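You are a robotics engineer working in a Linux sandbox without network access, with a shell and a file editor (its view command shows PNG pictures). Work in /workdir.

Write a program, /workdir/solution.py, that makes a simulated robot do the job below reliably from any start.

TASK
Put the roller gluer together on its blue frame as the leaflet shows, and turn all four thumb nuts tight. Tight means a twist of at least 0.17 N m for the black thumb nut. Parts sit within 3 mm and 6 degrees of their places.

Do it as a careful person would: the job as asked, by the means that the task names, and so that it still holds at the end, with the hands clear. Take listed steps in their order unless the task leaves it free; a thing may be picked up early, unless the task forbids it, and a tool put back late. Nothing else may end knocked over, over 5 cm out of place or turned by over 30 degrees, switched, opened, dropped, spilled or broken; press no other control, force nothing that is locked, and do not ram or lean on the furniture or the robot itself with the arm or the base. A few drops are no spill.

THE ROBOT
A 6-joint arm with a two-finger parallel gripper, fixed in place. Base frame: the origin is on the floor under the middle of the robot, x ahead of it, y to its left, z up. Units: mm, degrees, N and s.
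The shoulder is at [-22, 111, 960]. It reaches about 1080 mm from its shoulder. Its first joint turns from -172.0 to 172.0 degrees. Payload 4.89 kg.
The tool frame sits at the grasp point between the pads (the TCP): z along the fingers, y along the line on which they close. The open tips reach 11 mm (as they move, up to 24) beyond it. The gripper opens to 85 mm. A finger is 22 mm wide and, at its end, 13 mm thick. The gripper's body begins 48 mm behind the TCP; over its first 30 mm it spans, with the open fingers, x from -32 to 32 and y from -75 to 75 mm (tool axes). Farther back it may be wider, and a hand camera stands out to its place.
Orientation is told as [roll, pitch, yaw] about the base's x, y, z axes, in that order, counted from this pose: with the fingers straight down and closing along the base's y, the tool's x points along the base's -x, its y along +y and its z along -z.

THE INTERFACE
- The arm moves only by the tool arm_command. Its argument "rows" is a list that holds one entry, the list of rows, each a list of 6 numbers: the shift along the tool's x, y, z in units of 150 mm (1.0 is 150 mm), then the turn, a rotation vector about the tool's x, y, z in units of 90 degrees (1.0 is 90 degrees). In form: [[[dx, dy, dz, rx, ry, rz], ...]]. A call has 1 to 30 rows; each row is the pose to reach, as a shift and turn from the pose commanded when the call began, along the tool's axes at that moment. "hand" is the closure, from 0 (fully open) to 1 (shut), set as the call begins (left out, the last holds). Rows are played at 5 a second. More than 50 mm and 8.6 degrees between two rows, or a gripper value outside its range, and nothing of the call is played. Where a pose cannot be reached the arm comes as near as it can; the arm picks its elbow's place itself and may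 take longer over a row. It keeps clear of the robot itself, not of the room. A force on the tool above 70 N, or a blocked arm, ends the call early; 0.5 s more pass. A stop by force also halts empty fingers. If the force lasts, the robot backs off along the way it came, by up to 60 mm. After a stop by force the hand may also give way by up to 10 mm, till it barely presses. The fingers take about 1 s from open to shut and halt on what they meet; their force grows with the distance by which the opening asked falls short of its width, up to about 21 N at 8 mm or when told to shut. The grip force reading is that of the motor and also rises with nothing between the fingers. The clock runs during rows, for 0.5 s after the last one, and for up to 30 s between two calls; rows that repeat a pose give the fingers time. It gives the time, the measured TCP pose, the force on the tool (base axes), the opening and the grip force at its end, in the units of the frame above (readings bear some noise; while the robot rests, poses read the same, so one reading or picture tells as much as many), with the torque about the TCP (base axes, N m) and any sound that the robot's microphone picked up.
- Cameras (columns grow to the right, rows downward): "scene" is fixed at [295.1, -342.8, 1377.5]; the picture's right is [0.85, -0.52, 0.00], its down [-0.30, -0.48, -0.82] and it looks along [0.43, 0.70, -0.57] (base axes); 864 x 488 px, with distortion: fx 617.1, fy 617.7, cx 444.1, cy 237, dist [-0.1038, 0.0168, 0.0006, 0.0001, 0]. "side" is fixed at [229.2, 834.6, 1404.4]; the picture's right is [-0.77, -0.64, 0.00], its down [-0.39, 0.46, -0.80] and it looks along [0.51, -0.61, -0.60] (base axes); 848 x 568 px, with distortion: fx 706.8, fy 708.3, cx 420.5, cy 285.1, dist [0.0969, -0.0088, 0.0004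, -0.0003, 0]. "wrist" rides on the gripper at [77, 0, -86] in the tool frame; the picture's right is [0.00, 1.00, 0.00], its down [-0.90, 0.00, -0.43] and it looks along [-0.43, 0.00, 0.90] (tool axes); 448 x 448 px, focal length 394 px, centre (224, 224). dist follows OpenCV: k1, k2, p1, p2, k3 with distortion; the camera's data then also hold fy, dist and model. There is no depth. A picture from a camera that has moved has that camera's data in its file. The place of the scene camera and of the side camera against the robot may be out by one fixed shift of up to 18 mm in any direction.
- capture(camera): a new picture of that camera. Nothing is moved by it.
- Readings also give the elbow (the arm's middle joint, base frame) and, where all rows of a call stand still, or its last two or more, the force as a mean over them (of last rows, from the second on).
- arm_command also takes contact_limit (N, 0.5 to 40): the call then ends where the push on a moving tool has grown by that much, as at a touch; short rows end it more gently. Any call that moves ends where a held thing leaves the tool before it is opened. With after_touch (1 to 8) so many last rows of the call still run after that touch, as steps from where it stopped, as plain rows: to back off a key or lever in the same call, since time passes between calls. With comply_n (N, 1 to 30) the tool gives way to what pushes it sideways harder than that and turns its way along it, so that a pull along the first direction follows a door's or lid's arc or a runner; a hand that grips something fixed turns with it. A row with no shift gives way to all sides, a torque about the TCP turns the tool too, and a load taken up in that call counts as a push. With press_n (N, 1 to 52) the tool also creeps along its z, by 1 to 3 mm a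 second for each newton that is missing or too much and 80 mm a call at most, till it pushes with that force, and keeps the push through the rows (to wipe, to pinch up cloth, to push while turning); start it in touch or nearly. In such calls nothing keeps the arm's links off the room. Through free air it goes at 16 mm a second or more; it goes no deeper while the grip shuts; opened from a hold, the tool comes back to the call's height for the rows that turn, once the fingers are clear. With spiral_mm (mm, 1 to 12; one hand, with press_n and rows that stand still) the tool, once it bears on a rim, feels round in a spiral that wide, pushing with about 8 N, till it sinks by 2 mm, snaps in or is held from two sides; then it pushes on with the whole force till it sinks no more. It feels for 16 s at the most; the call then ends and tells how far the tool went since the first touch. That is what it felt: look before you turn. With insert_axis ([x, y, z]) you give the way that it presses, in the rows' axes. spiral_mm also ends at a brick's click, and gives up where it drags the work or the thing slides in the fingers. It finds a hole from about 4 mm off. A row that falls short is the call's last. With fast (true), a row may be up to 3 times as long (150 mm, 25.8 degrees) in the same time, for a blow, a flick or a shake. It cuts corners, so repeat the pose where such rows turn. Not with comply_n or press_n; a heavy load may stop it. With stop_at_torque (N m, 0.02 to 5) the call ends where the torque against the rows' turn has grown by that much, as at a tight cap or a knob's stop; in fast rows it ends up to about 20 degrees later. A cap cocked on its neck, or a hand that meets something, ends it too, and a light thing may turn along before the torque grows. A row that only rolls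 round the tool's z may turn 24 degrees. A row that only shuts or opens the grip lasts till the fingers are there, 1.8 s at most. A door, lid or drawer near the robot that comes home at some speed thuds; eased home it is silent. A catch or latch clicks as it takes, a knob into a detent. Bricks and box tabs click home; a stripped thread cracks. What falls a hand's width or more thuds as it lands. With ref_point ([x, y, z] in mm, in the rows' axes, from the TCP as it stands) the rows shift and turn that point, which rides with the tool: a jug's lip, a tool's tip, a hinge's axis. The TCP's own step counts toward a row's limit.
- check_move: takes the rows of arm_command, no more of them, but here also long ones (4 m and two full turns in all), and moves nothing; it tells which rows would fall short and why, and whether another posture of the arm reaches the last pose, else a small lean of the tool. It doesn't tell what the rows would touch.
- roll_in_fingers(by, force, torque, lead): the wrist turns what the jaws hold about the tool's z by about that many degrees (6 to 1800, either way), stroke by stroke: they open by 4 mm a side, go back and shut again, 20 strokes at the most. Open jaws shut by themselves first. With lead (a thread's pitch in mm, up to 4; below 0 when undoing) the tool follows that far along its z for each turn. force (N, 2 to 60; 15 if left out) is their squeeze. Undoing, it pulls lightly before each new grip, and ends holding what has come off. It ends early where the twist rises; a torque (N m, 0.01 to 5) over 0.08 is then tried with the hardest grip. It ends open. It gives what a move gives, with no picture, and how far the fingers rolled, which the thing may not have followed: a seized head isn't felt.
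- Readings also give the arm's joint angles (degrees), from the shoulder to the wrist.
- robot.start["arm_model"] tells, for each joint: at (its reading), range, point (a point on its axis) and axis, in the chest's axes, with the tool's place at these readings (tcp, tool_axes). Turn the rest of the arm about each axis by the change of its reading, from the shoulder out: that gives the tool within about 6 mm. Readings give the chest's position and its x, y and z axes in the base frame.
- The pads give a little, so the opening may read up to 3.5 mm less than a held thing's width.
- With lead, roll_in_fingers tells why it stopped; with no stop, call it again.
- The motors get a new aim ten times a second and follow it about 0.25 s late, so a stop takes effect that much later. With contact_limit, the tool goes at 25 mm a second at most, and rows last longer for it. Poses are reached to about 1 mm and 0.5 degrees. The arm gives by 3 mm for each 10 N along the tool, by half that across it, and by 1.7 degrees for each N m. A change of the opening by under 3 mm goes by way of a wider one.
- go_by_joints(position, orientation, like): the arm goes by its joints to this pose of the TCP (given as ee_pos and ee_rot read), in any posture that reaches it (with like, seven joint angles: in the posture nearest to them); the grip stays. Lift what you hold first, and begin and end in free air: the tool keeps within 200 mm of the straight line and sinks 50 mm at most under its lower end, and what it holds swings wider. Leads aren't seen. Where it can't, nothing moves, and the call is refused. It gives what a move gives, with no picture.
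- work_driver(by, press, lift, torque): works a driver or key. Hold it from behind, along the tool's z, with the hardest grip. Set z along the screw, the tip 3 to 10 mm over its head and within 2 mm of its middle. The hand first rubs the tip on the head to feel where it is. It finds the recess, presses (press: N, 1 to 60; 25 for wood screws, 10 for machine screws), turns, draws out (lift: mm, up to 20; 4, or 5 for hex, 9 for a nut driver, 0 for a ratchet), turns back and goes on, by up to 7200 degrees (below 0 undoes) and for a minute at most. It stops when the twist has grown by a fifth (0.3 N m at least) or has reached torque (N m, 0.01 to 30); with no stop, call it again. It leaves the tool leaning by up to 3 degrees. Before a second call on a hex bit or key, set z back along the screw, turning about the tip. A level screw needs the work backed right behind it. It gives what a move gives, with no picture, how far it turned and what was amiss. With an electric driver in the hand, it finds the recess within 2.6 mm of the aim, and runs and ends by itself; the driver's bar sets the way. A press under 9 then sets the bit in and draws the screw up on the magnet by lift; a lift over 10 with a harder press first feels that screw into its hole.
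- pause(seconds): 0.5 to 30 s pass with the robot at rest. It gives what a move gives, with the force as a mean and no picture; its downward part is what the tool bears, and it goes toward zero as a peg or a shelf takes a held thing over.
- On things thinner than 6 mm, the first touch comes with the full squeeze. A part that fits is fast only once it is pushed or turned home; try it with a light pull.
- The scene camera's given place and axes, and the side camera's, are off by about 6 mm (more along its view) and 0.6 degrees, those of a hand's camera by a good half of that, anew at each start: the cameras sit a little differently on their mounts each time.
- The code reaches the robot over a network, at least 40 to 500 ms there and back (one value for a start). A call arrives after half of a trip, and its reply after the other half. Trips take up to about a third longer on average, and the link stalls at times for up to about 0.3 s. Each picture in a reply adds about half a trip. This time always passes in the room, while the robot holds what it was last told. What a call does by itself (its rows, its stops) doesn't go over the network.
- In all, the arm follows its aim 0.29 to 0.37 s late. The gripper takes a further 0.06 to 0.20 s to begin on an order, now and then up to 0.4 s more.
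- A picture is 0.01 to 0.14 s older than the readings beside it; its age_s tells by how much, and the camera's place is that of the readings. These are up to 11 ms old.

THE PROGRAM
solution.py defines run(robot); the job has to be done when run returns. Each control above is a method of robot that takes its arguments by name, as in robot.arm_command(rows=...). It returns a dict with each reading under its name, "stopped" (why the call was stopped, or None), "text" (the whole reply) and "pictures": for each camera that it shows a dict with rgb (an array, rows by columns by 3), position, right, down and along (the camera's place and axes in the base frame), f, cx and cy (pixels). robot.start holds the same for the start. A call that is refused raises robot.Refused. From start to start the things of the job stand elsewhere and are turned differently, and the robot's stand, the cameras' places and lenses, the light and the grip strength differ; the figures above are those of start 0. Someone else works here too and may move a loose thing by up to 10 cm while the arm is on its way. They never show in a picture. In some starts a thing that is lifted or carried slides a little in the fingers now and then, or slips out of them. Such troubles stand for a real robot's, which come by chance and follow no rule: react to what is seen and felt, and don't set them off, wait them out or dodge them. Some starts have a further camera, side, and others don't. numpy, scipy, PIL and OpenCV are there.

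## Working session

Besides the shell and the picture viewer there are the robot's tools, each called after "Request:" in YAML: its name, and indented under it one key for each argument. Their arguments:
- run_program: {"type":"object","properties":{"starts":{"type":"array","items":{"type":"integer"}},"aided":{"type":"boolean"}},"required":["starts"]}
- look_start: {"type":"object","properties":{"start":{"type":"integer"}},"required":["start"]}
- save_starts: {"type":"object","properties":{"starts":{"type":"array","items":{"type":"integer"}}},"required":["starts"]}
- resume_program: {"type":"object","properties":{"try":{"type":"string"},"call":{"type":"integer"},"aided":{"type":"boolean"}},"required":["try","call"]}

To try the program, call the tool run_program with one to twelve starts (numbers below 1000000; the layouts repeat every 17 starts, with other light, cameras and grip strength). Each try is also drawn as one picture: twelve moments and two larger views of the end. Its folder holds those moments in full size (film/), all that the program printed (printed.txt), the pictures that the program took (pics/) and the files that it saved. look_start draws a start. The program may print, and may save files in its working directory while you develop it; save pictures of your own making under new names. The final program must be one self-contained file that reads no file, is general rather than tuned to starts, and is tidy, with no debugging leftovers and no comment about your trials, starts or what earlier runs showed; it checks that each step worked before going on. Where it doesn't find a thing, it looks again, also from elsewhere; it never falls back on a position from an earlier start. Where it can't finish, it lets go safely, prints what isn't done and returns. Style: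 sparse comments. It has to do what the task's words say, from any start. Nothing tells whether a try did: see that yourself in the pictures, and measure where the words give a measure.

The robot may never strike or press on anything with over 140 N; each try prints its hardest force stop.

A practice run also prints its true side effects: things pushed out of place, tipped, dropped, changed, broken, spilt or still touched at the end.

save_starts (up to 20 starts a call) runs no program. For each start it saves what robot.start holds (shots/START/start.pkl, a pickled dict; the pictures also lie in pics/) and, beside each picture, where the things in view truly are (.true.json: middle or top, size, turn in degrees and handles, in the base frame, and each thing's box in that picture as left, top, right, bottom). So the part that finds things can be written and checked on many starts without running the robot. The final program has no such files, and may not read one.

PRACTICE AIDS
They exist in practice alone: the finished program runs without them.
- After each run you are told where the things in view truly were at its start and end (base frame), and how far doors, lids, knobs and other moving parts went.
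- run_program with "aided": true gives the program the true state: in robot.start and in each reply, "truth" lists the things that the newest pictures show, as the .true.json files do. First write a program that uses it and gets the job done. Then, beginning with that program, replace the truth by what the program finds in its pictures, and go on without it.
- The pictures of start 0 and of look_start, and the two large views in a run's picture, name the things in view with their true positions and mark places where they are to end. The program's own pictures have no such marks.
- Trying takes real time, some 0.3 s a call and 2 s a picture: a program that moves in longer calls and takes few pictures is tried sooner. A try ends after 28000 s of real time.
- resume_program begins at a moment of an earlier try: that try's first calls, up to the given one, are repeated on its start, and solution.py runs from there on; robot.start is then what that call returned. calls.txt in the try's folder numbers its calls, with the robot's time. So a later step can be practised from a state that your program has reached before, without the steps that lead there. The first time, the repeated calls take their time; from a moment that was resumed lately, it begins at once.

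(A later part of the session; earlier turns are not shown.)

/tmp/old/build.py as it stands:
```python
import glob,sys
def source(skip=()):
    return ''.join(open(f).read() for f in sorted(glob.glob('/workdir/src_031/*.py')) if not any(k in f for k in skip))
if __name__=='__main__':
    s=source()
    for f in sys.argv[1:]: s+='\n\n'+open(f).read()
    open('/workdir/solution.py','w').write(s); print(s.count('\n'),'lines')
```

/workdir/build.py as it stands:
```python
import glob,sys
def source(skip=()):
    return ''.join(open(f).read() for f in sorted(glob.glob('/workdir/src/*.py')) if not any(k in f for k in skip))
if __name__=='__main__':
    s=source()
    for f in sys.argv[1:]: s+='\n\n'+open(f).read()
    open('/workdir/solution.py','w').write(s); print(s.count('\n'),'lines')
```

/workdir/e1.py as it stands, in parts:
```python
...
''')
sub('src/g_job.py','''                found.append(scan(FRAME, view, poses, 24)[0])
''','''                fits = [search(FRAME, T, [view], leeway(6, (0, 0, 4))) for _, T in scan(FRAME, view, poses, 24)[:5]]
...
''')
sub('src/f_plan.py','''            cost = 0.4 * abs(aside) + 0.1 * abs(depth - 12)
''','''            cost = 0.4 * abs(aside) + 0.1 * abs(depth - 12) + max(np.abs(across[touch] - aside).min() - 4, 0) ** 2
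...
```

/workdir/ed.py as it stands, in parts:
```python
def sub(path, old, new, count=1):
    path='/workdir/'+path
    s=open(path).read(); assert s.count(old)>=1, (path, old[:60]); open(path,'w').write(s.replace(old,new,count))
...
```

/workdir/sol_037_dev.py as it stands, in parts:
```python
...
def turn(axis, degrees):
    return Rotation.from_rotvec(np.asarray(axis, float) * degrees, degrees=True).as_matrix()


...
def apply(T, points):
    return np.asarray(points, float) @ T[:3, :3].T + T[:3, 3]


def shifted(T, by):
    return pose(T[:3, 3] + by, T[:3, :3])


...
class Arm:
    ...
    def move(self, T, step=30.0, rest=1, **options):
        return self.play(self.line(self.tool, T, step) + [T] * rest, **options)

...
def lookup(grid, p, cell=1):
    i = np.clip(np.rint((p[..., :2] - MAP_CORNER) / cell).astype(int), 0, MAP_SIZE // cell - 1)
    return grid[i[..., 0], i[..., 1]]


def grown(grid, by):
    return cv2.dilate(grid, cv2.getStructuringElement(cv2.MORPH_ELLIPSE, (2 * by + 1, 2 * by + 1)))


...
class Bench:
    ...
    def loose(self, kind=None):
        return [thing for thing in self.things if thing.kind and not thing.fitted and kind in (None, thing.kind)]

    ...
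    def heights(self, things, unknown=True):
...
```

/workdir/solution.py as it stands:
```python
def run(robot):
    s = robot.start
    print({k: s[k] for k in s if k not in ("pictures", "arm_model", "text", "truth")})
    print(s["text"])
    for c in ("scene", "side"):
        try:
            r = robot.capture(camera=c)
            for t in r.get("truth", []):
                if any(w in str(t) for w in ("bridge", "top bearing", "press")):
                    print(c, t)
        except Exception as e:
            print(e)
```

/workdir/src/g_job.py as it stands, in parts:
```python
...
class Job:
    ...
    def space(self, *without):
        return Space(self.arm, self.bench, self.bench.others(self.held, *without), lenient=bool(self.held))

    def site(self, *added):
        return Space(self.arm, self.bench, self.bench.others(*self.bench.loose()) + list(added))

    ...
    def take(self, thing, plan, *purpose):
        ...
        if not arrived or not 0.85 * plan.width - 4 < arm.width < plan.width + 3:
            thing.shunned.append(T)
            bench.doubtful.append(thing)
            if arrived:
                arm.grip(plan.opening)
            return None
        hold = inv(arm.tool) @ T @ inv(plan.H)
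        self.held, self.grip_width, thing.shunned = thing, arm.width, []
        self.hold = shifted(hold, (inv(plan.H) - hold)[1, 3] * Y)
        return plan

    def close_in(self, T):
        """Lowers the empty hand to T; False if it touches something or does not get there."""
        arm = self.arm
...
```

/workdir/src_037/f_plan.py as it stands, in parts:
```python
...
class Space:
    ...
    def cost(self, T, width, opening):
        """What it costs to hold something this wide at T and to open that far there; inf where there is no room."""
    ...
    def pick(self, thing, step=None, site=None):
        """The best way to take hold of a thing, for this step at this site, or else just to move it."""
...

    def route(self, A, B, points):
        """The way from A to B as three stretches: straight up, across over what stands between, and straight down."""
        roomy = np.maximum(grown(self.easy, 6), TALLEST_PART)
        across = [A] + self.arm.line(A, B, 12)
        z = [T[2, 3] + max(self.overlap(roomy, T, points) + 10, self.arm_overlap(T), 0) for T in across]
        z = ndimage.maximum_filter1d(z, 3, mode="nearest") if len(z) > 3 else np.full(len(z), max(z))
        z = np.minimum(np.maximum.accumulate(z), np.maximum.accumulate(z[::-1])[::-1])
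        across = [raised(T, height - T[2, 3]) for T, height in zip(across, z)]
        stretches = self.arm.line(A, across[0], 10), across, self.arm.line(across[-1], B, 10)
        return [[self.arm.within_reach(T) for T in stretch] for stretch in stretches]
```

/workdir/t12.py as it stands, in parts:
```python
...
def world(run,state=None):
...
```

```bash
cd /workdir && cp sol_037_dev.py solution.py && cat src/e_world.py && cat t12.py && cat hook.py
```

```text
# ---------------------------------------------------------------- the bench, in the frame's axes

ON_BENCH = leeway((3, 3, 0), (0, 0, 5))
MAP_CORNER, MAP_SIZE, COARSE = np.array([-520, -340]), np.array([1000, 840]), 4


def lookup(grid, p, cell=1):
    i = np.clip(np.rint((p[..., :2] - MAP_CORNER) / cell).astype(int), 0, MAP_SIZE // cell - 1)
    return grid[i[..., 0], i[..., 1]]


def grown(grid, by):
    return cv2.dilate(grid, cv2.getStructuringElement(cv2.MORPH_ELLIPSE, (2 * by + 1, 2 * by + 1)))


def levelled(kind, T):
    """The same pose of a round part, spun on its axis so that its y is level."""
    if kind.spin is None or abs(T[2, :3] @ kind.spin) > 0.999:
        return T
    axis = T[:3, :3] @ kind.spin
    y = unit(np.cross(Z, axis))
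    axes = [axis, y, np.cross(axis, y)] if kind.spin is X else [np.cross(y, axis), y, axis]
    return pose(T[:3, 3], np.column_stack(axes))


def rested(kind, T):
    """The pose made level if the part lies nearly flat on the bench."""
    if kind.spin is not X:
        up = np.eye(3)[np.abs(T[2, :3]).argmax()] * np.sign(T[2, :3])
        flat_pose = kind.resting(turn(unit(cross(T[:3, :3] @ up, Z)), angle(T[:3, :3] @ up, Z)) @ T[:3, :3], *T[:2, 3])
        if gap(T, flat_pose)[0] < 3 and gap(T, flat_pose)[1] < 8:
            T = flat_pose
    return levelled(kind, T)


def apart(a, b):
    return b.shape.distance(apply(inv(b.T) @ a.T, a.shape.skin)).min()


def possible(kind, T, others):
    """Whether a part could lie there, neither sunk nor floating; a roller may lie on a part not yet found."""
    near = [other for other in others if norm((other.T - T)[:3, 3]) < other.shape.radius + kind.shape.radius + 5]
    clearance = min([apply(T, kind.shape.skin)[:, 2].min()] + [apart(Thing(kind.shape, T), other) for other in near])
    return -3.5 < clearance < (22 if kind.spin is X else 4)


class Sighting:
    """A pose of a part fitted to views, and how well it fits."""

    def __init__(self, kind, T, views, spread, others, reaches=(4, 3, 2, 1.5)):
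        views = [view for view in views if view.shows(apply(T, kind.shape.skin[::7]), others).mean() > 0.15]
        self.T, self.colour, self.edges, self.evidence, self.share, self.ground = T, 0, 0, -1e9, 0, 0
        if not views:
            return
        T, found, count = refine(kind.shape, T, views, spread, others, reaches)
        self.T, self.edges, self.evidence = T, found / max(count, 20), 2 * found - count
        stencils = [Stencil(view, kind.shape, T, others) for view in views]
        self.colour, self.share = colour_score(stencils, T[None])[0], max(s.share for s in stencils)
        self.ground = np.concatenate([s.ground(T, others) for s in stencils] + [[0]]).mean()

    @property
    def merit(self):
        return self.colour + self.edges + min(self.ground, 0.6) / 2

    @property
    def sound(self):
        return self.colour > 0.35 and self.edges > 0.55 and self.merit > 1.5 or self.colour > 0.1 and self.edges > 0.88

    @property
    def plausible(self):
        """Good enough for a part that is expected there; glare may have washed out its colour."""
        return self.sound or self.colour > 0.15 and self.edges > 0.7 or self.edges > 0.85


def right_way_round(kind, seen, axes, views, others):
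    """The sighting, or that of the part turned over about one of these axes, whichever the edges bear out."""
    flips = [R for R in (turn(axis, 180) for axis in axes) if not any(np.allclose(R, S) for S in kind.same)]
    rivals = [Sighting(kind, seen.T @ pose(R=R), views, leeway((2, 2, 1), 1), others) for R in flips]
    rivals = [rival for rival in rivals if rival.colour > seen.colour - 0.1]
    return max([seen] + rivals, key=lambda s: s.evidence + 15 * (s.T[2, 2] > 0.9))


def fit_cradle(T, views, others):
    """The share of the cradle's edges that are found near this pose, and the pose that they give."""
    T, score = search(CRADLE, T, views, leeway((8, 8, 0), (0, 0, 5)), others)
    T, found, count = refine(CRADLE, T, views, ON_BENCH, others, (8, 6, 4, 3, 2, 1.5))
    return (score > 0.3) * found / max(count, 1), T


class Bench:
    def __init__(self):
        self.things, self.doubtful, self.overlooked = [Thing(FRAME, np.eye(4))], [], []
        axes = [np.arange(a, a + n, COARSE) for a, n in zip(MAP_CORNER, MAP_SIZE)]
        self.cells = np.stack(np.meshgrid(*axes, [0], indexing="ij"), -1)[:, :, 0].astype(float)
        self.bare, self.covered, self.foreign = np.zeros((3, *self.cells.shape[:2]), bool)

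    def others(self, *things):
        return [thing for thing in self.things if thing not in things]

    def loose(self, kind=None):
        return [thing for thing in self.things if thing.kind and not thing.fitted and kind in (None, thing.kind)]

    def missing(self):
        return [kind for kind in KINDS for _ in range(kind.count - sum(thing.kind is kind for thing in self.things))]

    def lose(self, thing):
        self.things.remove(thing)
        self.doubtful.append(thing)

    def pinned(self, thing):
        """Whether another loose part lies over this one."""
        above = cv2.erode(self.heights([other for other in self.loose() if other is not thing], False), np.ones((3, 3)))
        p = apply(thing.T, thing.shape.skin)
        return (lookup(above, p) - p[:, 2]).max() > 8

    def chart(self, view):
        """Notes where the view shows bare bench, and where something that is not known."""
        cells = self.cells.reshape(-1, 3)
        shown = np.flatnonzero(view.shows(cells, self.things))
        u, v = np.rint(view.project(cells[shown])).astype(int).T
        bare = view.likeness[0, v, u] > 0.5
        self.bare.flat[shown[bare]] = self.covered.flat[shown[~bare]] = True

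    def within(self, kind, p):
        """Whether a place is on the known bench, and not on something else that stood there from the first."""
        away = np.linalg.norm((self.cells - p)[..., :2], axis=2)
        return self.bare[away < 70].any() and (kind in self.overlooked or self.foreign[away < 12].sum() < 12)

    def unknown(self):
        """Coarse heights for what is not modelled: low clutter, and the leaflets that lean back behind the work."""
        clutter = cv2.morphologyEx((self.covered & ~self.bare).astype(np.uint8), cv2.MORPH_OPEN, np.ones((3, 3)))
        behind = self.cells[..., 1]
        bare = cv2.morphologyEx(self.bare.astype(np.uint8), cv2.MORPH_OPEN, np.ones((3, 3))) > 0
        foot = ndimage.grey_closing(np.where(bare, behind, -1e3).max(1), 21)
        known = (foot > 200) & ((behind > foot[:, None]) & (clutter > 0)).any(1)
        usual = np.median(foot[known]) if known.any() else 1e3
        foot = np.where(known, foot, np.maximum(foot, usual))
        # A wide patch is the floor beyond the bench's edge, over which a finger may hang.
        wide = cv2.morphologyEx(clutter, cv2.MORPH_OPEN, np.ones((11, 11)))
        brink = (wide - cv2.erode(wide, np.ones((11, 11)))) * (behind < 200)
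        return np.maximum(18 * clutter - 16 * brink, np.clip(1.8 * (behind - foot[:, None]), 0, 290)).astype(np.float32)

    def heights(self, things, unknown=True):
        grid = np.repeat(np.repeat(self.unknown(), COARSE, 0), COARSE, 1) if unknown else np.zeros(MAP_SIZE, np.float32)
        for thing in things:
            lo, patch = thing.relief()
            i, j = lo - MAP_CORNER
            if min(i, j) >= 0:
                window = grid[i:i + patch.shape[0], j:j + patch.shape[1]]
                np.maximum(window, patch[:window.shape[0], :window.shape[1]], out=window)
        return grid

    def floors(self, kind, place, view):
        """The heights of the known surfaces on which a part seen in this direction could be lying."""
        middle = kind.resting(np.eye(3), 0, 0)[2, 3]
        z = np.arange(140.0, 2, -1)
        below = lookup(self.heights(self.things, False), view.at_height(view.project(place), z[:, None] + middle))
        found = z[np.abs(below - z) <= 0.5]
        return [*found[np.diff(found, prepend=999) < -8][:2], 0]

    def guesses(self, kind, place, view, others, tumbled):
        """Rough poses of a part seen in this direction, a few for each way that it could lie, with their scores."""
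        found, floors = [], self.floors(kind, place, view) if tumbled else [0]
        for rest, floor in itertools.product(kind.rests if tumbled else kind.rests[:1], floors):
            upright = abs(rest[2, 2]) > 0.9
            yaws = range(0, 360 if kind is GLUE_ROLLER or not upright else 1 if kind.spin is Z else 180, 15)
            poses = [kind.resting(turn(Z, yaw) @ rest, 0, 0) for yaw in yaws]
            middle = view.at_height(view.project(place), poses[0][2, 3] + floor)
            found += scan(kind.shape, view, [pose(middle, T[:3, :3]) for T in poses], 0.6 * kind.radius, others)[:4]
        return sorted(found, key=lambda guess: -guess[0])

    def identify(self, kind, guesses, views, tumbled, rivals=()):
        """The best fit that can be had from these guesses; a part is taken to lie flat unless it is clearly askew."""
        shape, others, (top, T) = kind.shape, self.things, guesses[0]
        points = apply(T, shape.skin[::7])
        views = sorted(views, key=lambda v: norm(v.eye - T[:3, 3]) / (0.01 + v.shows(points, others).mean() ** 2))[:3]
        level, askew = [], list(rivals)
        for score, T in guesses[:14]:
            if score < 0.6 * top or not tumbled and any(s.merit > 2.05 for s in level + askew):
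                break
            level.append(Sighting(kind, search(shape, T, views, ON_BENCH, others, 1)[0], views, ON_BENCH, others))
            if tumbled or kind.spin is X:
                ray = np.r_[unit(views[0].eye - T[:3, 3]) * 12, 0, 0, 0]
                spread = np.column_stack([leeway(3, (0, 10, 6) if kind.spin is X else 12, T[:3, :3]), ray])
                T = search(shape, nudged(T, ray), views, spread, others, 4)[0]
                askew.append(Sighting(kind, T, views, spread / 2, others))

        def worth(seen):
            return seen.merit + 0.15 * (seen in level and kind.spin is not X) + possible(kind, seen.T, others)

        axes = (X, Y, Z) if tumbled else (Z,) if kind in (FEED, GLUE_ROLLER) else ()
        return right_way_round(kind, max(level + askew, key=worth), axes, views, others)

    def find(self, kind, views, fresh, tumbled):
        """Yields sightings of unknown parts of this kind that the fresh views show, the likeliest first."""
        def new(p, view):
            alike = [t for t in self.things[1:] if any(s.paint == kind.paint for s in t.shape.solids)]
            return view.shows(p + [(0, 0, 0), (5, 0, 0), (-5, 0, 0), (0, 5, 0), (0, -5, 0)], alike).mean() > 0.5

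        height, leads = kind.resting(np.eye(3), 0, 0)[2, 3], []
        spots = [(contrast, p, view) for view in fresh for contrast, p in blobs(view, kind.paint, kind.radius, height)
                 if not tumbled or self.within(kind, p)]
        spots.sort(key=lambda spot: -spot[0])
        for contrast, p, view in spots:
            if len(leads) == 12 or contrast <= 0.25 * spots[0][0]:
                break
            if sum(norm(p - q) < 20 for _, q, _ in leads) < 2 and new(p, view):
                leads.append((self.guesses(kind, p, view, self.things, tumbled), p, view))
        for guesses, p, view in sorted(leads, key=lambda lead: -lead[0][0][0]):
            if guesses[0][0] > 0.2 and new(p, view):
                seen = self.identify(kind, guesses, views, tumbled)
                if seen.sound and seen.ground > 0.35 and possible(kind, seen.T, self.things):
                    yield seen

    def find_cradle(self, views):
        guesses = [scan(CRADLE, view, [flat(p[0], p[1], 0, yaw) for yaw in range(0, 180, 15)], 24, self.things)[0]
                   for view in views for contrast, p in blobs(view, "wood", 60, 20)
                   if contrast > 0.15 and norm(p) < 320]
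        fits = [fit_cradle(guess @ flat(0, 0, 0, yaw), views, self.things)
                for _, guess in sorted(guesses, key=lambda guess: -guess[0])[:2] for yaw in (0, 90)]
        share, T = max(fits, key=lambda fit: fit[0], default=(0, None))
        if share:
            self.things.append(Thing(CRADLE, T))

    def follow_cradle(self, view):
        """The rollers' cradle stands loose, and what falls against it may move it."""
        for cradle in [thing for thing in self.things if thing.shape is CRADLE]:
            others = self.others(cradle)
            _, found, count = refine(CRADLE, cradle.T, [view], leeway((0.3, 0.3, 0), 0), others, (1.5,))
            if count > 120 and found < 0.7 * count:
                share, T = fit_cradle(cradle.T, [view], others)
                if share > 0.85:
                    cradle.T = T

    def find_in_place(self, step, view):
        """Adds the step's part if it has dropped into its place, or hangs on the way there."""
        kind = step.kind
        if kind in self.missing():
            seen = max((Sighting(kind, step.goal @ flat(0, 0, height), [view], leeway((1.5, 1.5, 3), 2), self.things)
                        for height in np.arange(0, step.entry + 3, 4)), key=lambda s: s.merit)
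            if seen.sound and possible(kind, seen.T, self.things):
                self.things.append(Thing(kind.shape, levelled(kind, seen.T), kind))

    def stock(self, views, fresh, tumbled=False):
        """Adds the parts that the views show, up to the number in the kit; tumbled ones may lie any way up."""
        for kind in KINDS:
            missing, found = self.missing().count(kind), []
            for seen in self.find(kind, views, fresh, tumbled) if missing else ():
                found.append((seen.merit, Thing(kind.shape, rested(kind, seen.T), kind)))
                self.things.append(found[-1][1])
                if sum(merit > 1.95 for merit, _ in found) >= missing:
                    break
            for rank, (_, thing) in enumerate(sorted(found, key=lambda item: -item[0])):
                if rank < missing:
                    self.covered &= thing.shape.distance(apply(inv(thing.T), self.cells)) > 8
                else:
                    self.things.remove(thing)

    def confirm(self, thing, first, second):
        """Keeps a part that one view has shown only if another shows it too; the two together tell how it lies."""
        kind, views = thing.kind, [first, second]
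        self.things.remove(thing)
        guesses = self.guesses(kind, thing.T[:3, 3], second, self.things, True)
        seen = self.identify(kind, guesses, views, True, [Sighting(kind, thing.T, views, leeway(2, 2), self.things)])
        if seen.plausible and Sighting(kind, seen.T, [second], leeway(1, 1), self.things).plausible:
            self.things.append(Thing(kind.shape, rested(kind, seen.T), kind))

    def follow(self, thing, views, free=False):
        """Fits a known part anew to these views; False if they do not show it there."""
        kind, others = thing.kind, self.others(thing)
        free = free or kind.spin is X or abs(apply(thing.T, thing.shape.skin)[:, 2].min()) > 0.01
        spread = leeway(2, 2) if free else ON_BENCH
        seen = Sighting(kind, thing.T, views, spread, others)
        if not seen.sound or seen.merit < 1.92:
            rival = Sighting(kind, search(thing.shape, thing.T, views, 2 * spread, others)[0], views, spread, others)
            if apply(rival.T, thing.shape.skin)[:, 2].min() > -5:
                seen = max(seen, rival, key=lambda s: (s.plausible, s.merit + 0.08 * (s is not rival)))
        if seen.plausible:
            thing.T = rested(kind, seen.T)
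        return seen.plausible
from dev import *
import sys
def world(run,state=None):
    n=int(run.split('start')[1]); st=ld.start(n if os.path.exists(f'shots/{n}') else n%17)
    class Fake: start=st
    job=Job(Fake); fs=sorted(glob.glob(f'runs/{run}/state*.pkl')); f=fs[0] if state is None else [x for x in fs if int(x[-8:-4])<=state][-1]
    d=pickle.load(open(f,'rb')); b,a=job.bench,job.arm
    for nm,T,fitted in d['things'][1:]:
        b.things.append(Thing(KN[nm].shape if nm else CRADLE,T,KN.get(nm))); b.things[-1].fitted=fitted
    b.bare,b.covered,b.foreign,job.done,job.grip_width,job.hold=d['bare'],d['covered'],d['foreign'],STEPS[:d['done']],d['grip_width'],d['hold']
    job.held=b.things[d['held']] if d['held'] else None
    a.origin,a.mount,a.offsets,a.shoulder=d['arm']; return job
import os
if __name__=='__main__':
    job=world('021_start46'); a=job.arm; pan=job.bench.loose(PAN)[0]; sp=job.space(); p=sp.pick(pan,STEPS[0],job.site()); T=pan.T@p.G
    T=raised(T,9); print(T, a.shoulder, a.slack(T), sp.arm_overlap(T))
    B=a.bones(T)
    for q in B: print(q, FRAME.distance(q[None])[0].round(1))
    print(json.dumps(job.robot.start['arm_model'])[:1500])
# development hook: logging, overlays, state for resume
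import pickle, os, time
from PIL import Image
np.set_printoptions(suppress=True, precision=2, linewidth=200)
RESUME = None; LIMIT = [3600]
LOG = open('log.txt', 'w')
TRUTH = [None]; CALLS = [0]; T0 = time.time(); NV = [0]
def log(*a):
    print(f'[{CALLS[0]} {time.time()-T0:.0f}s]', *a, file=LOG, flush=True)
class Spy:
    def __init__(s, r): s._r = r; s.start = r.start; s.Refused = r.Refused
    def __getattr__(s, k):
        f = getattr(s._r, k)
        def g(**kw):
            CALLS[0] += 1
            if time.time() - T0 > LIMIT[0]: LIMIT[0] = 1e9; raise Unfinished('DEV TIME LIMIT')
            r = f(**kw)
            if r.get('truth'): TRUTH[0] = r['truth']
            if k not in ('capture', 'pause') and (r.get('stopped') and 'as was asked' not in r['stopped'] or k != 'arm_command' or 'spiral_mm' in kw or 'reach' in r['text'] or 'sound' in r['text'].lower() or 'heard' in r['text'].lower()):
                log('  ', k, {a: b for a, b in kw.items() if a != 'rows'}, '->', ' | '.join(l for l in r['text'].split('\n') if not l.startswith(('clock','ee_','joint','elbow','chest','contact_f','ft_','grip_w','grasp_f')))[:500])
            return r
        return g
def brief(v):
    if isinstance(v, Thing): return f'<{v.kind.name} {v.T[:3,3].round(1)}>'
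    if isinstance(v, Step): return f'<step {v.kind.name} {v.goal[:3,3]}>'
    if isinstance(v, Plan): return f'<plan c{v.cost:.0f} w{v.width:.0f}/{v.opening:.0f} G{v.G[:3,3].round(0)} t{tilt(v.G):.0f}{"" if v.direct else " ASIDE"}>'
    if isinstance(v, Seat): return f'<seat c{v.cost:.0f} up{v.above:.1f}>'
    if isinstance(v, (bool, np.bool_, int, float, str)) or v is None: return str(v)
    return '.'
def trace(cls, name):
    f = getattr(cls, name)
    def g(self, *a, **k):
        log(name, *map(brief, a))
        try: r = f(self, *a, **k)
        except Exception as e:
            log('  !!', name, type(e).__name__, e); raise
        if r is not None: log('  =', name, brief(r))
        return r
    setattr(cls, name, g)
for n in 'take close_in lay_down set_aside uncover insert lower recover start_thread tighten seek drag centre_roller second_view withdraw'.split():
    if hasattr(Job, n): trace(Job, n)
trace(Bench, 'lose')
_confirm = Bench.confirm
def confirm(self, thing, a, b):
    n = len(self.things); log('confirm', brief(thing), a.n, b.n); _confirm(self, thing, a, b)
    log('   kept' if len(self.things) == n else '   dropped', brief(self.things[-1]) + f' up{self.things[-1].T[2,:3].round(2)}' if len(self.things) == n else '')
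Bench.confirm = confirm
_look = Arm.look
def look(self):
    v = _look(self); NV[0] += 1; v.n = NV[0]; v.call = CALLS[0]
    return v
Arm.look = look
def overlay(view, shape, T, name):
    K = 2; im = cv2.resize(np.clip(view.rgb, 0, 255).astype('u1'), None, fx=K, fy=K, interpolation=cv2.INTER_CUBIC)
    p = apply(T, shape.seen_edges(apply(inv(T), view.eye))[0]); p = p[view.shows(p)]
    for u in (view.project(p) + .5) * K - .5: cv2.circle(im, (int(round(u[0])), int(round(u[1]))), 0, (255, 0, 255), -1)
    Image.fromarray(im).save(name, quality=92)
LAST = []
_S = Sighting.__init__
def S(self, *a, **k):
    _S(self, *a, **k); LAST.append(self)
Sighting.__init__ = S
def q(): return ' '.join(f'({s.colour:.2f} {s.edges:.2f} {s.ground:.2f} sh{s.share:.1f})' for s in LAST)
def dump(job): return dict(things=[(t.kind and t.kind.name, t.T, t.fitted) for t in job.bench.things], held=job.held and job.bench.things.index(job.held), hold=job.hold)
JOB = [None]
def keep(view, what, **k):
    pickle.dump(dict(rgb=view.rgb.astype('f2'), tool=view.tool, mount=view.mount, width=JOB[0].arm.width, what=what, truth=TRUTH[0], **dump(JOB[0]), **k), open(f'v{view.n:03d}_{what}.pkl', 'wb'))
_vo = Job.view_of
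def view_of(self, *a, **k):
    v = _vo(self, *a, **k); keep(v, 'seek'); log('   view', v.n, np.array(a[0]).round(), 'missing', [k.name for k in self.bench.missing()]); return v
Job.view_of = view_of
_stock = Bench.stock
def stock(self, views, fresh, tumbled=False):
    old = list(self.things); _stock(self, views, fresh, tumbled); new = [t for t in self.things if t not in old]
    if len(old) > 2 and new: log('   found', tumbled, *[brief(t) + f' up{t.T[2,:3].round(2)}' for t in new])
Bench.stock = stock
_accept = Job.accept
def accept(self, step, thing):
    T = thing.T; r = _accept(self, step, thing)
    if r or gap(T, step.goal)[0] < 30: log('ACCEPT' if r else 'REJECT', len(self.done), step.kind.name, (T - step.goal)[:3, 3])
    return r
Job.accept = accept
_follow = Bench.follow
def follow(self, thing, views, *a, **k):
    LAST.clear(); T = thing.T
    if len(views) == 1: keep(views[0], 'follow', index=self.things.index(thing))
    r = _follow(self, thing, views, *a, **k)
    log('   follow', [v.n for v in views], thing.kind.name, r, q(), 'd', (thing.T - T)[:3, 3], rotvec(thing.T[:3, :3] @ T[:3, :3].T).round(1))
    overlay(views[-1], thing.shape, thing.T, f'o{views[-1].n:03d}.jpg')
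    return r
Bench.follow = follow
_held = Job.sight_held
def held(self, view):
    LAST.clear(); H = self.hold; keep(view, 'held'); r = _held(self, view)
    F, a, b = refine(FRAME, np.eye(4), [view], leeway((1, 1, .1), .05), self.bench.things[1:])
    log('   held', view.n, r, q(), 'd', (self.hold - H)[:3, 3], rotvec(self.hold[:3, :3] @ H[:3, :3].T).round(1), 'w', self.arm.width, 'frame', F[:3, 3], a, b)
    overlay(view, self.held.shape, view.tool @ self.hold, f'o{view.n:03d}.jpg')
    return r
Job.sight_held = held
_play = Arm.play
def play(self, poses, **k):
    r = _play(self, poses, **k); T = poses[-1]
    if 'contact_limit' in k or 'press_n' in k or not r: log('      play', r, 'to', T[:3, 3], 'err', (self.tool - T)[:3, 3], f'{gap(self.tool, T)[1]:.2f} f', self.force.round(1))
    return r
Arm.play = play
PROBE = False
_lower = Job.lower
def lower(self, step, place, above):
    r = _lower(self, step, place, above); arm = self.arm
    log('      at', (arm.tool @ self.hold - place)[:3, 3], 'shift', (place - step.goal)[:3, 3])
    if r and PROBE and step.kind is not NUT:
        A = arm.tool; B = raised(A, 2); out = []
        for d in ((1.5, 0, 0), (-1.5, 0, 0), (0, 1.5, 0), (0, -1.5, 0)):
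            arm.play([raised(B, 1.5), shifted(B, d), shifted(B, d)]); arm.note(self.robot.pause(seconds=.5))
            out.append(f'{(arm.tool @ self.hold - place)[:2, 3]} f{arm.force[:2].round(1)}')
        log('      probe', *out); arm.play([raised(B, 2), A, A], contact_limit=5)
    return r
Job.lower = lower
def save_state(job):
    a = job.arm
    pickle.dump(dict(dump(job), bare=job.bench.bare, covered=job.bench.covered, foreign=job.bench.foreign, done=len(job.done), grip_width=job.grip_width,
                     arm=(a.origin, a.mount, a.offsets, a.shoulder), nv=NV[0]), open(f'state{CALLS[0]:04d}.pkl', 'wb'))
def load_state(job, path):
    d = pickle.load(open(path, 'rb')); K = {k.name: k for k in KINDS}; b, a = job.bench, job.arm
    for n, T, fitted in d['things'][1:]:
        b.things.append(Thing(K[n].shape if n else CRADLE, T, K.get(n))); b.things[-1].fitted = fitted
    b.bare, b.covered, b.foreign, job.done, job.grip_width, job.hold = d['bare'], d['covered'], d['foreign'], STEPS[:d['done']], d['grip_width'], d['hold']
    job.held = b.things[d['held']] if d['held'] else None
    a.origin, a.mount, a.offsets, a.shoulder = d['arm']; NV[0] = d['nv']; CALLS[0] = int(path[-8:-4])
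for n in ('fetch', 'insert'):
    def wrap(f):
        def g(self, *a):
            save_state(self); return f(self, *a)
        return g
    setattr(Job, n, wrap(getattr(Job, n)))
_survey = Job.survey
def survey(self):
    JOB[0] = self
    if RESUME:
        load_state(self, RESUME); self.arm.note(self.robot.pause(seconds=.5)); self.arm.look(); return
    _survey(self); pickle.dump(self.robot.start.get('truth'), open('truth0.pkl', 'wb')); log('survey', len(self.bench.things), 'missing', [k.name for k in self.bench.missing()], 'mount', self.arm.mount[:3, 3], 'origin', inv(self.arm.origin)[:3, 3])
Job.survey = survey
_run = run
def run(robot):
    r = Spy(robot)
    if RESUME: r.start = dict(pickle.load(open('/workdir/shots/0/start.pkl', 'rb')), **robot.start)
    try: _run(r)
    except Exception:
        import traceback; log(traceback.format_exc()); raise
    log('END done', len(JOB[0].done)); import resource; print('done', len(JOB[0].done), 'calls', CALLS[0], f'{time.time()-T0:.0f}s', 'MB', resource.getrusage(resource.RUSAGE_SELF).ru_maxrss // 1024, 'cpu', round(time.process_time()))
_work = Job.work
def work(self):
    try: _work(self)
    except Unfinished: raise
    except Exception:
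        import traceback; log(traceback.format_exc()); raise
Job.work = work
```

```bash
cd /workdir && python - <<'E'
from ed import sub
sub('src/g_job.py','''        self.hold = shifted(hold, (inv(plan.H) - hold)[1, 3] * Y)
        return plan
''','''        self.hold = shifted(hold, (inv(plan.H) - hold)[1, 3] * Y)
        if (way := self.space().way_out(arm.tool, self.hold, thing, arm.width)).any():
            arm.move(shifted(arm.tool, way), 4, rest=2, contact_limit=8)
        return plan
''')
sub('src/f_plan.py','''    def route(self, A, B, points):
''','''    def way_out(self, T, hold, thing, width):
        """The least shift after which a part held on the bench can be lifted without catching under the machine."""
        roof = grown(self.bench.heights([other for other in self.bench.things if other.fitted], False), 4)
        body = apply(T @ hold, thing.shape.skin)
        if body[:, 2].min() < 3 and lookup(roof, body).any():
            for length, bearing in itertools.product((8, 16, 24, 32), range(0, 360, 15)):
                way = turn(Z, bearing) @ (length, 0, 1.5)
                if not lookup(roof, body + way).any() and self.cost(shifted(T, way), width, width) < np.inf:
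                    return way
        return np.zeros(3)

    def route(self, A, B, points):
''')
E
python build.py && cat > t80.py <<'E'
from t12 import *
job=world('037_start380',208); b=job.bench
for t in b.loose(BUFFER):
    print(t.T[:3,3]); p=job.space().pick(t,STEPS[11],job.site()); T=t.T@p.G; print(p.cost,T[:3,3])
    job.held=t; job.hold=inv(p.H)
    import time; t0=time.time(); print(job.space().way_out(T,job.hold,t,p.width), time.time()-t0)
    job.held=None
for t in b.loose():
    p=job.space().pick(t)
    if p:
        job.held=t; print(t.kind.name,t.T[:3,3],job.space().way_out(t.T@p.G,inv(p.H),t,p.width)); job.held=None
E
OMP_NUM_THREADS=1 python t80.py
```

```text
1964 lines
[97.45  2.28  5.  ]
89.02142693868984 [109.57   1.87  27.67]
[8.  0.  1.5] 0.07773017883300781
purple guide bar [ 37.4  236.41   7.  ] [0. 0. 0.]
cream feed plate [120.11 140.08   5.  ] [0. 0. 0.]
black thumb nut [184.46  51.86   8.  ] [0. 0. 0.]
black thumb nut [  90.81 -114.43    8.  ] [0. 0. 0.]
black thumb nut [234.05 -40.92   8.  ] [0. 0. 0.]
black thumb nut [ 170.97 -147.05    8.  ] [0. 0. 0.]
yellow rubber buffer [97.45  2.28  5.  ] [8.  0.  1.5]
```

```bash
cd /workdir && awk 'length>120' src/*.py; rm -rf src_039 && cp -r src src_039 && python build.py hook.py && df -h /workdir | tail -1
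```

```text
2123 lines
/dev/vda        252G   14G   68G  17% /
```

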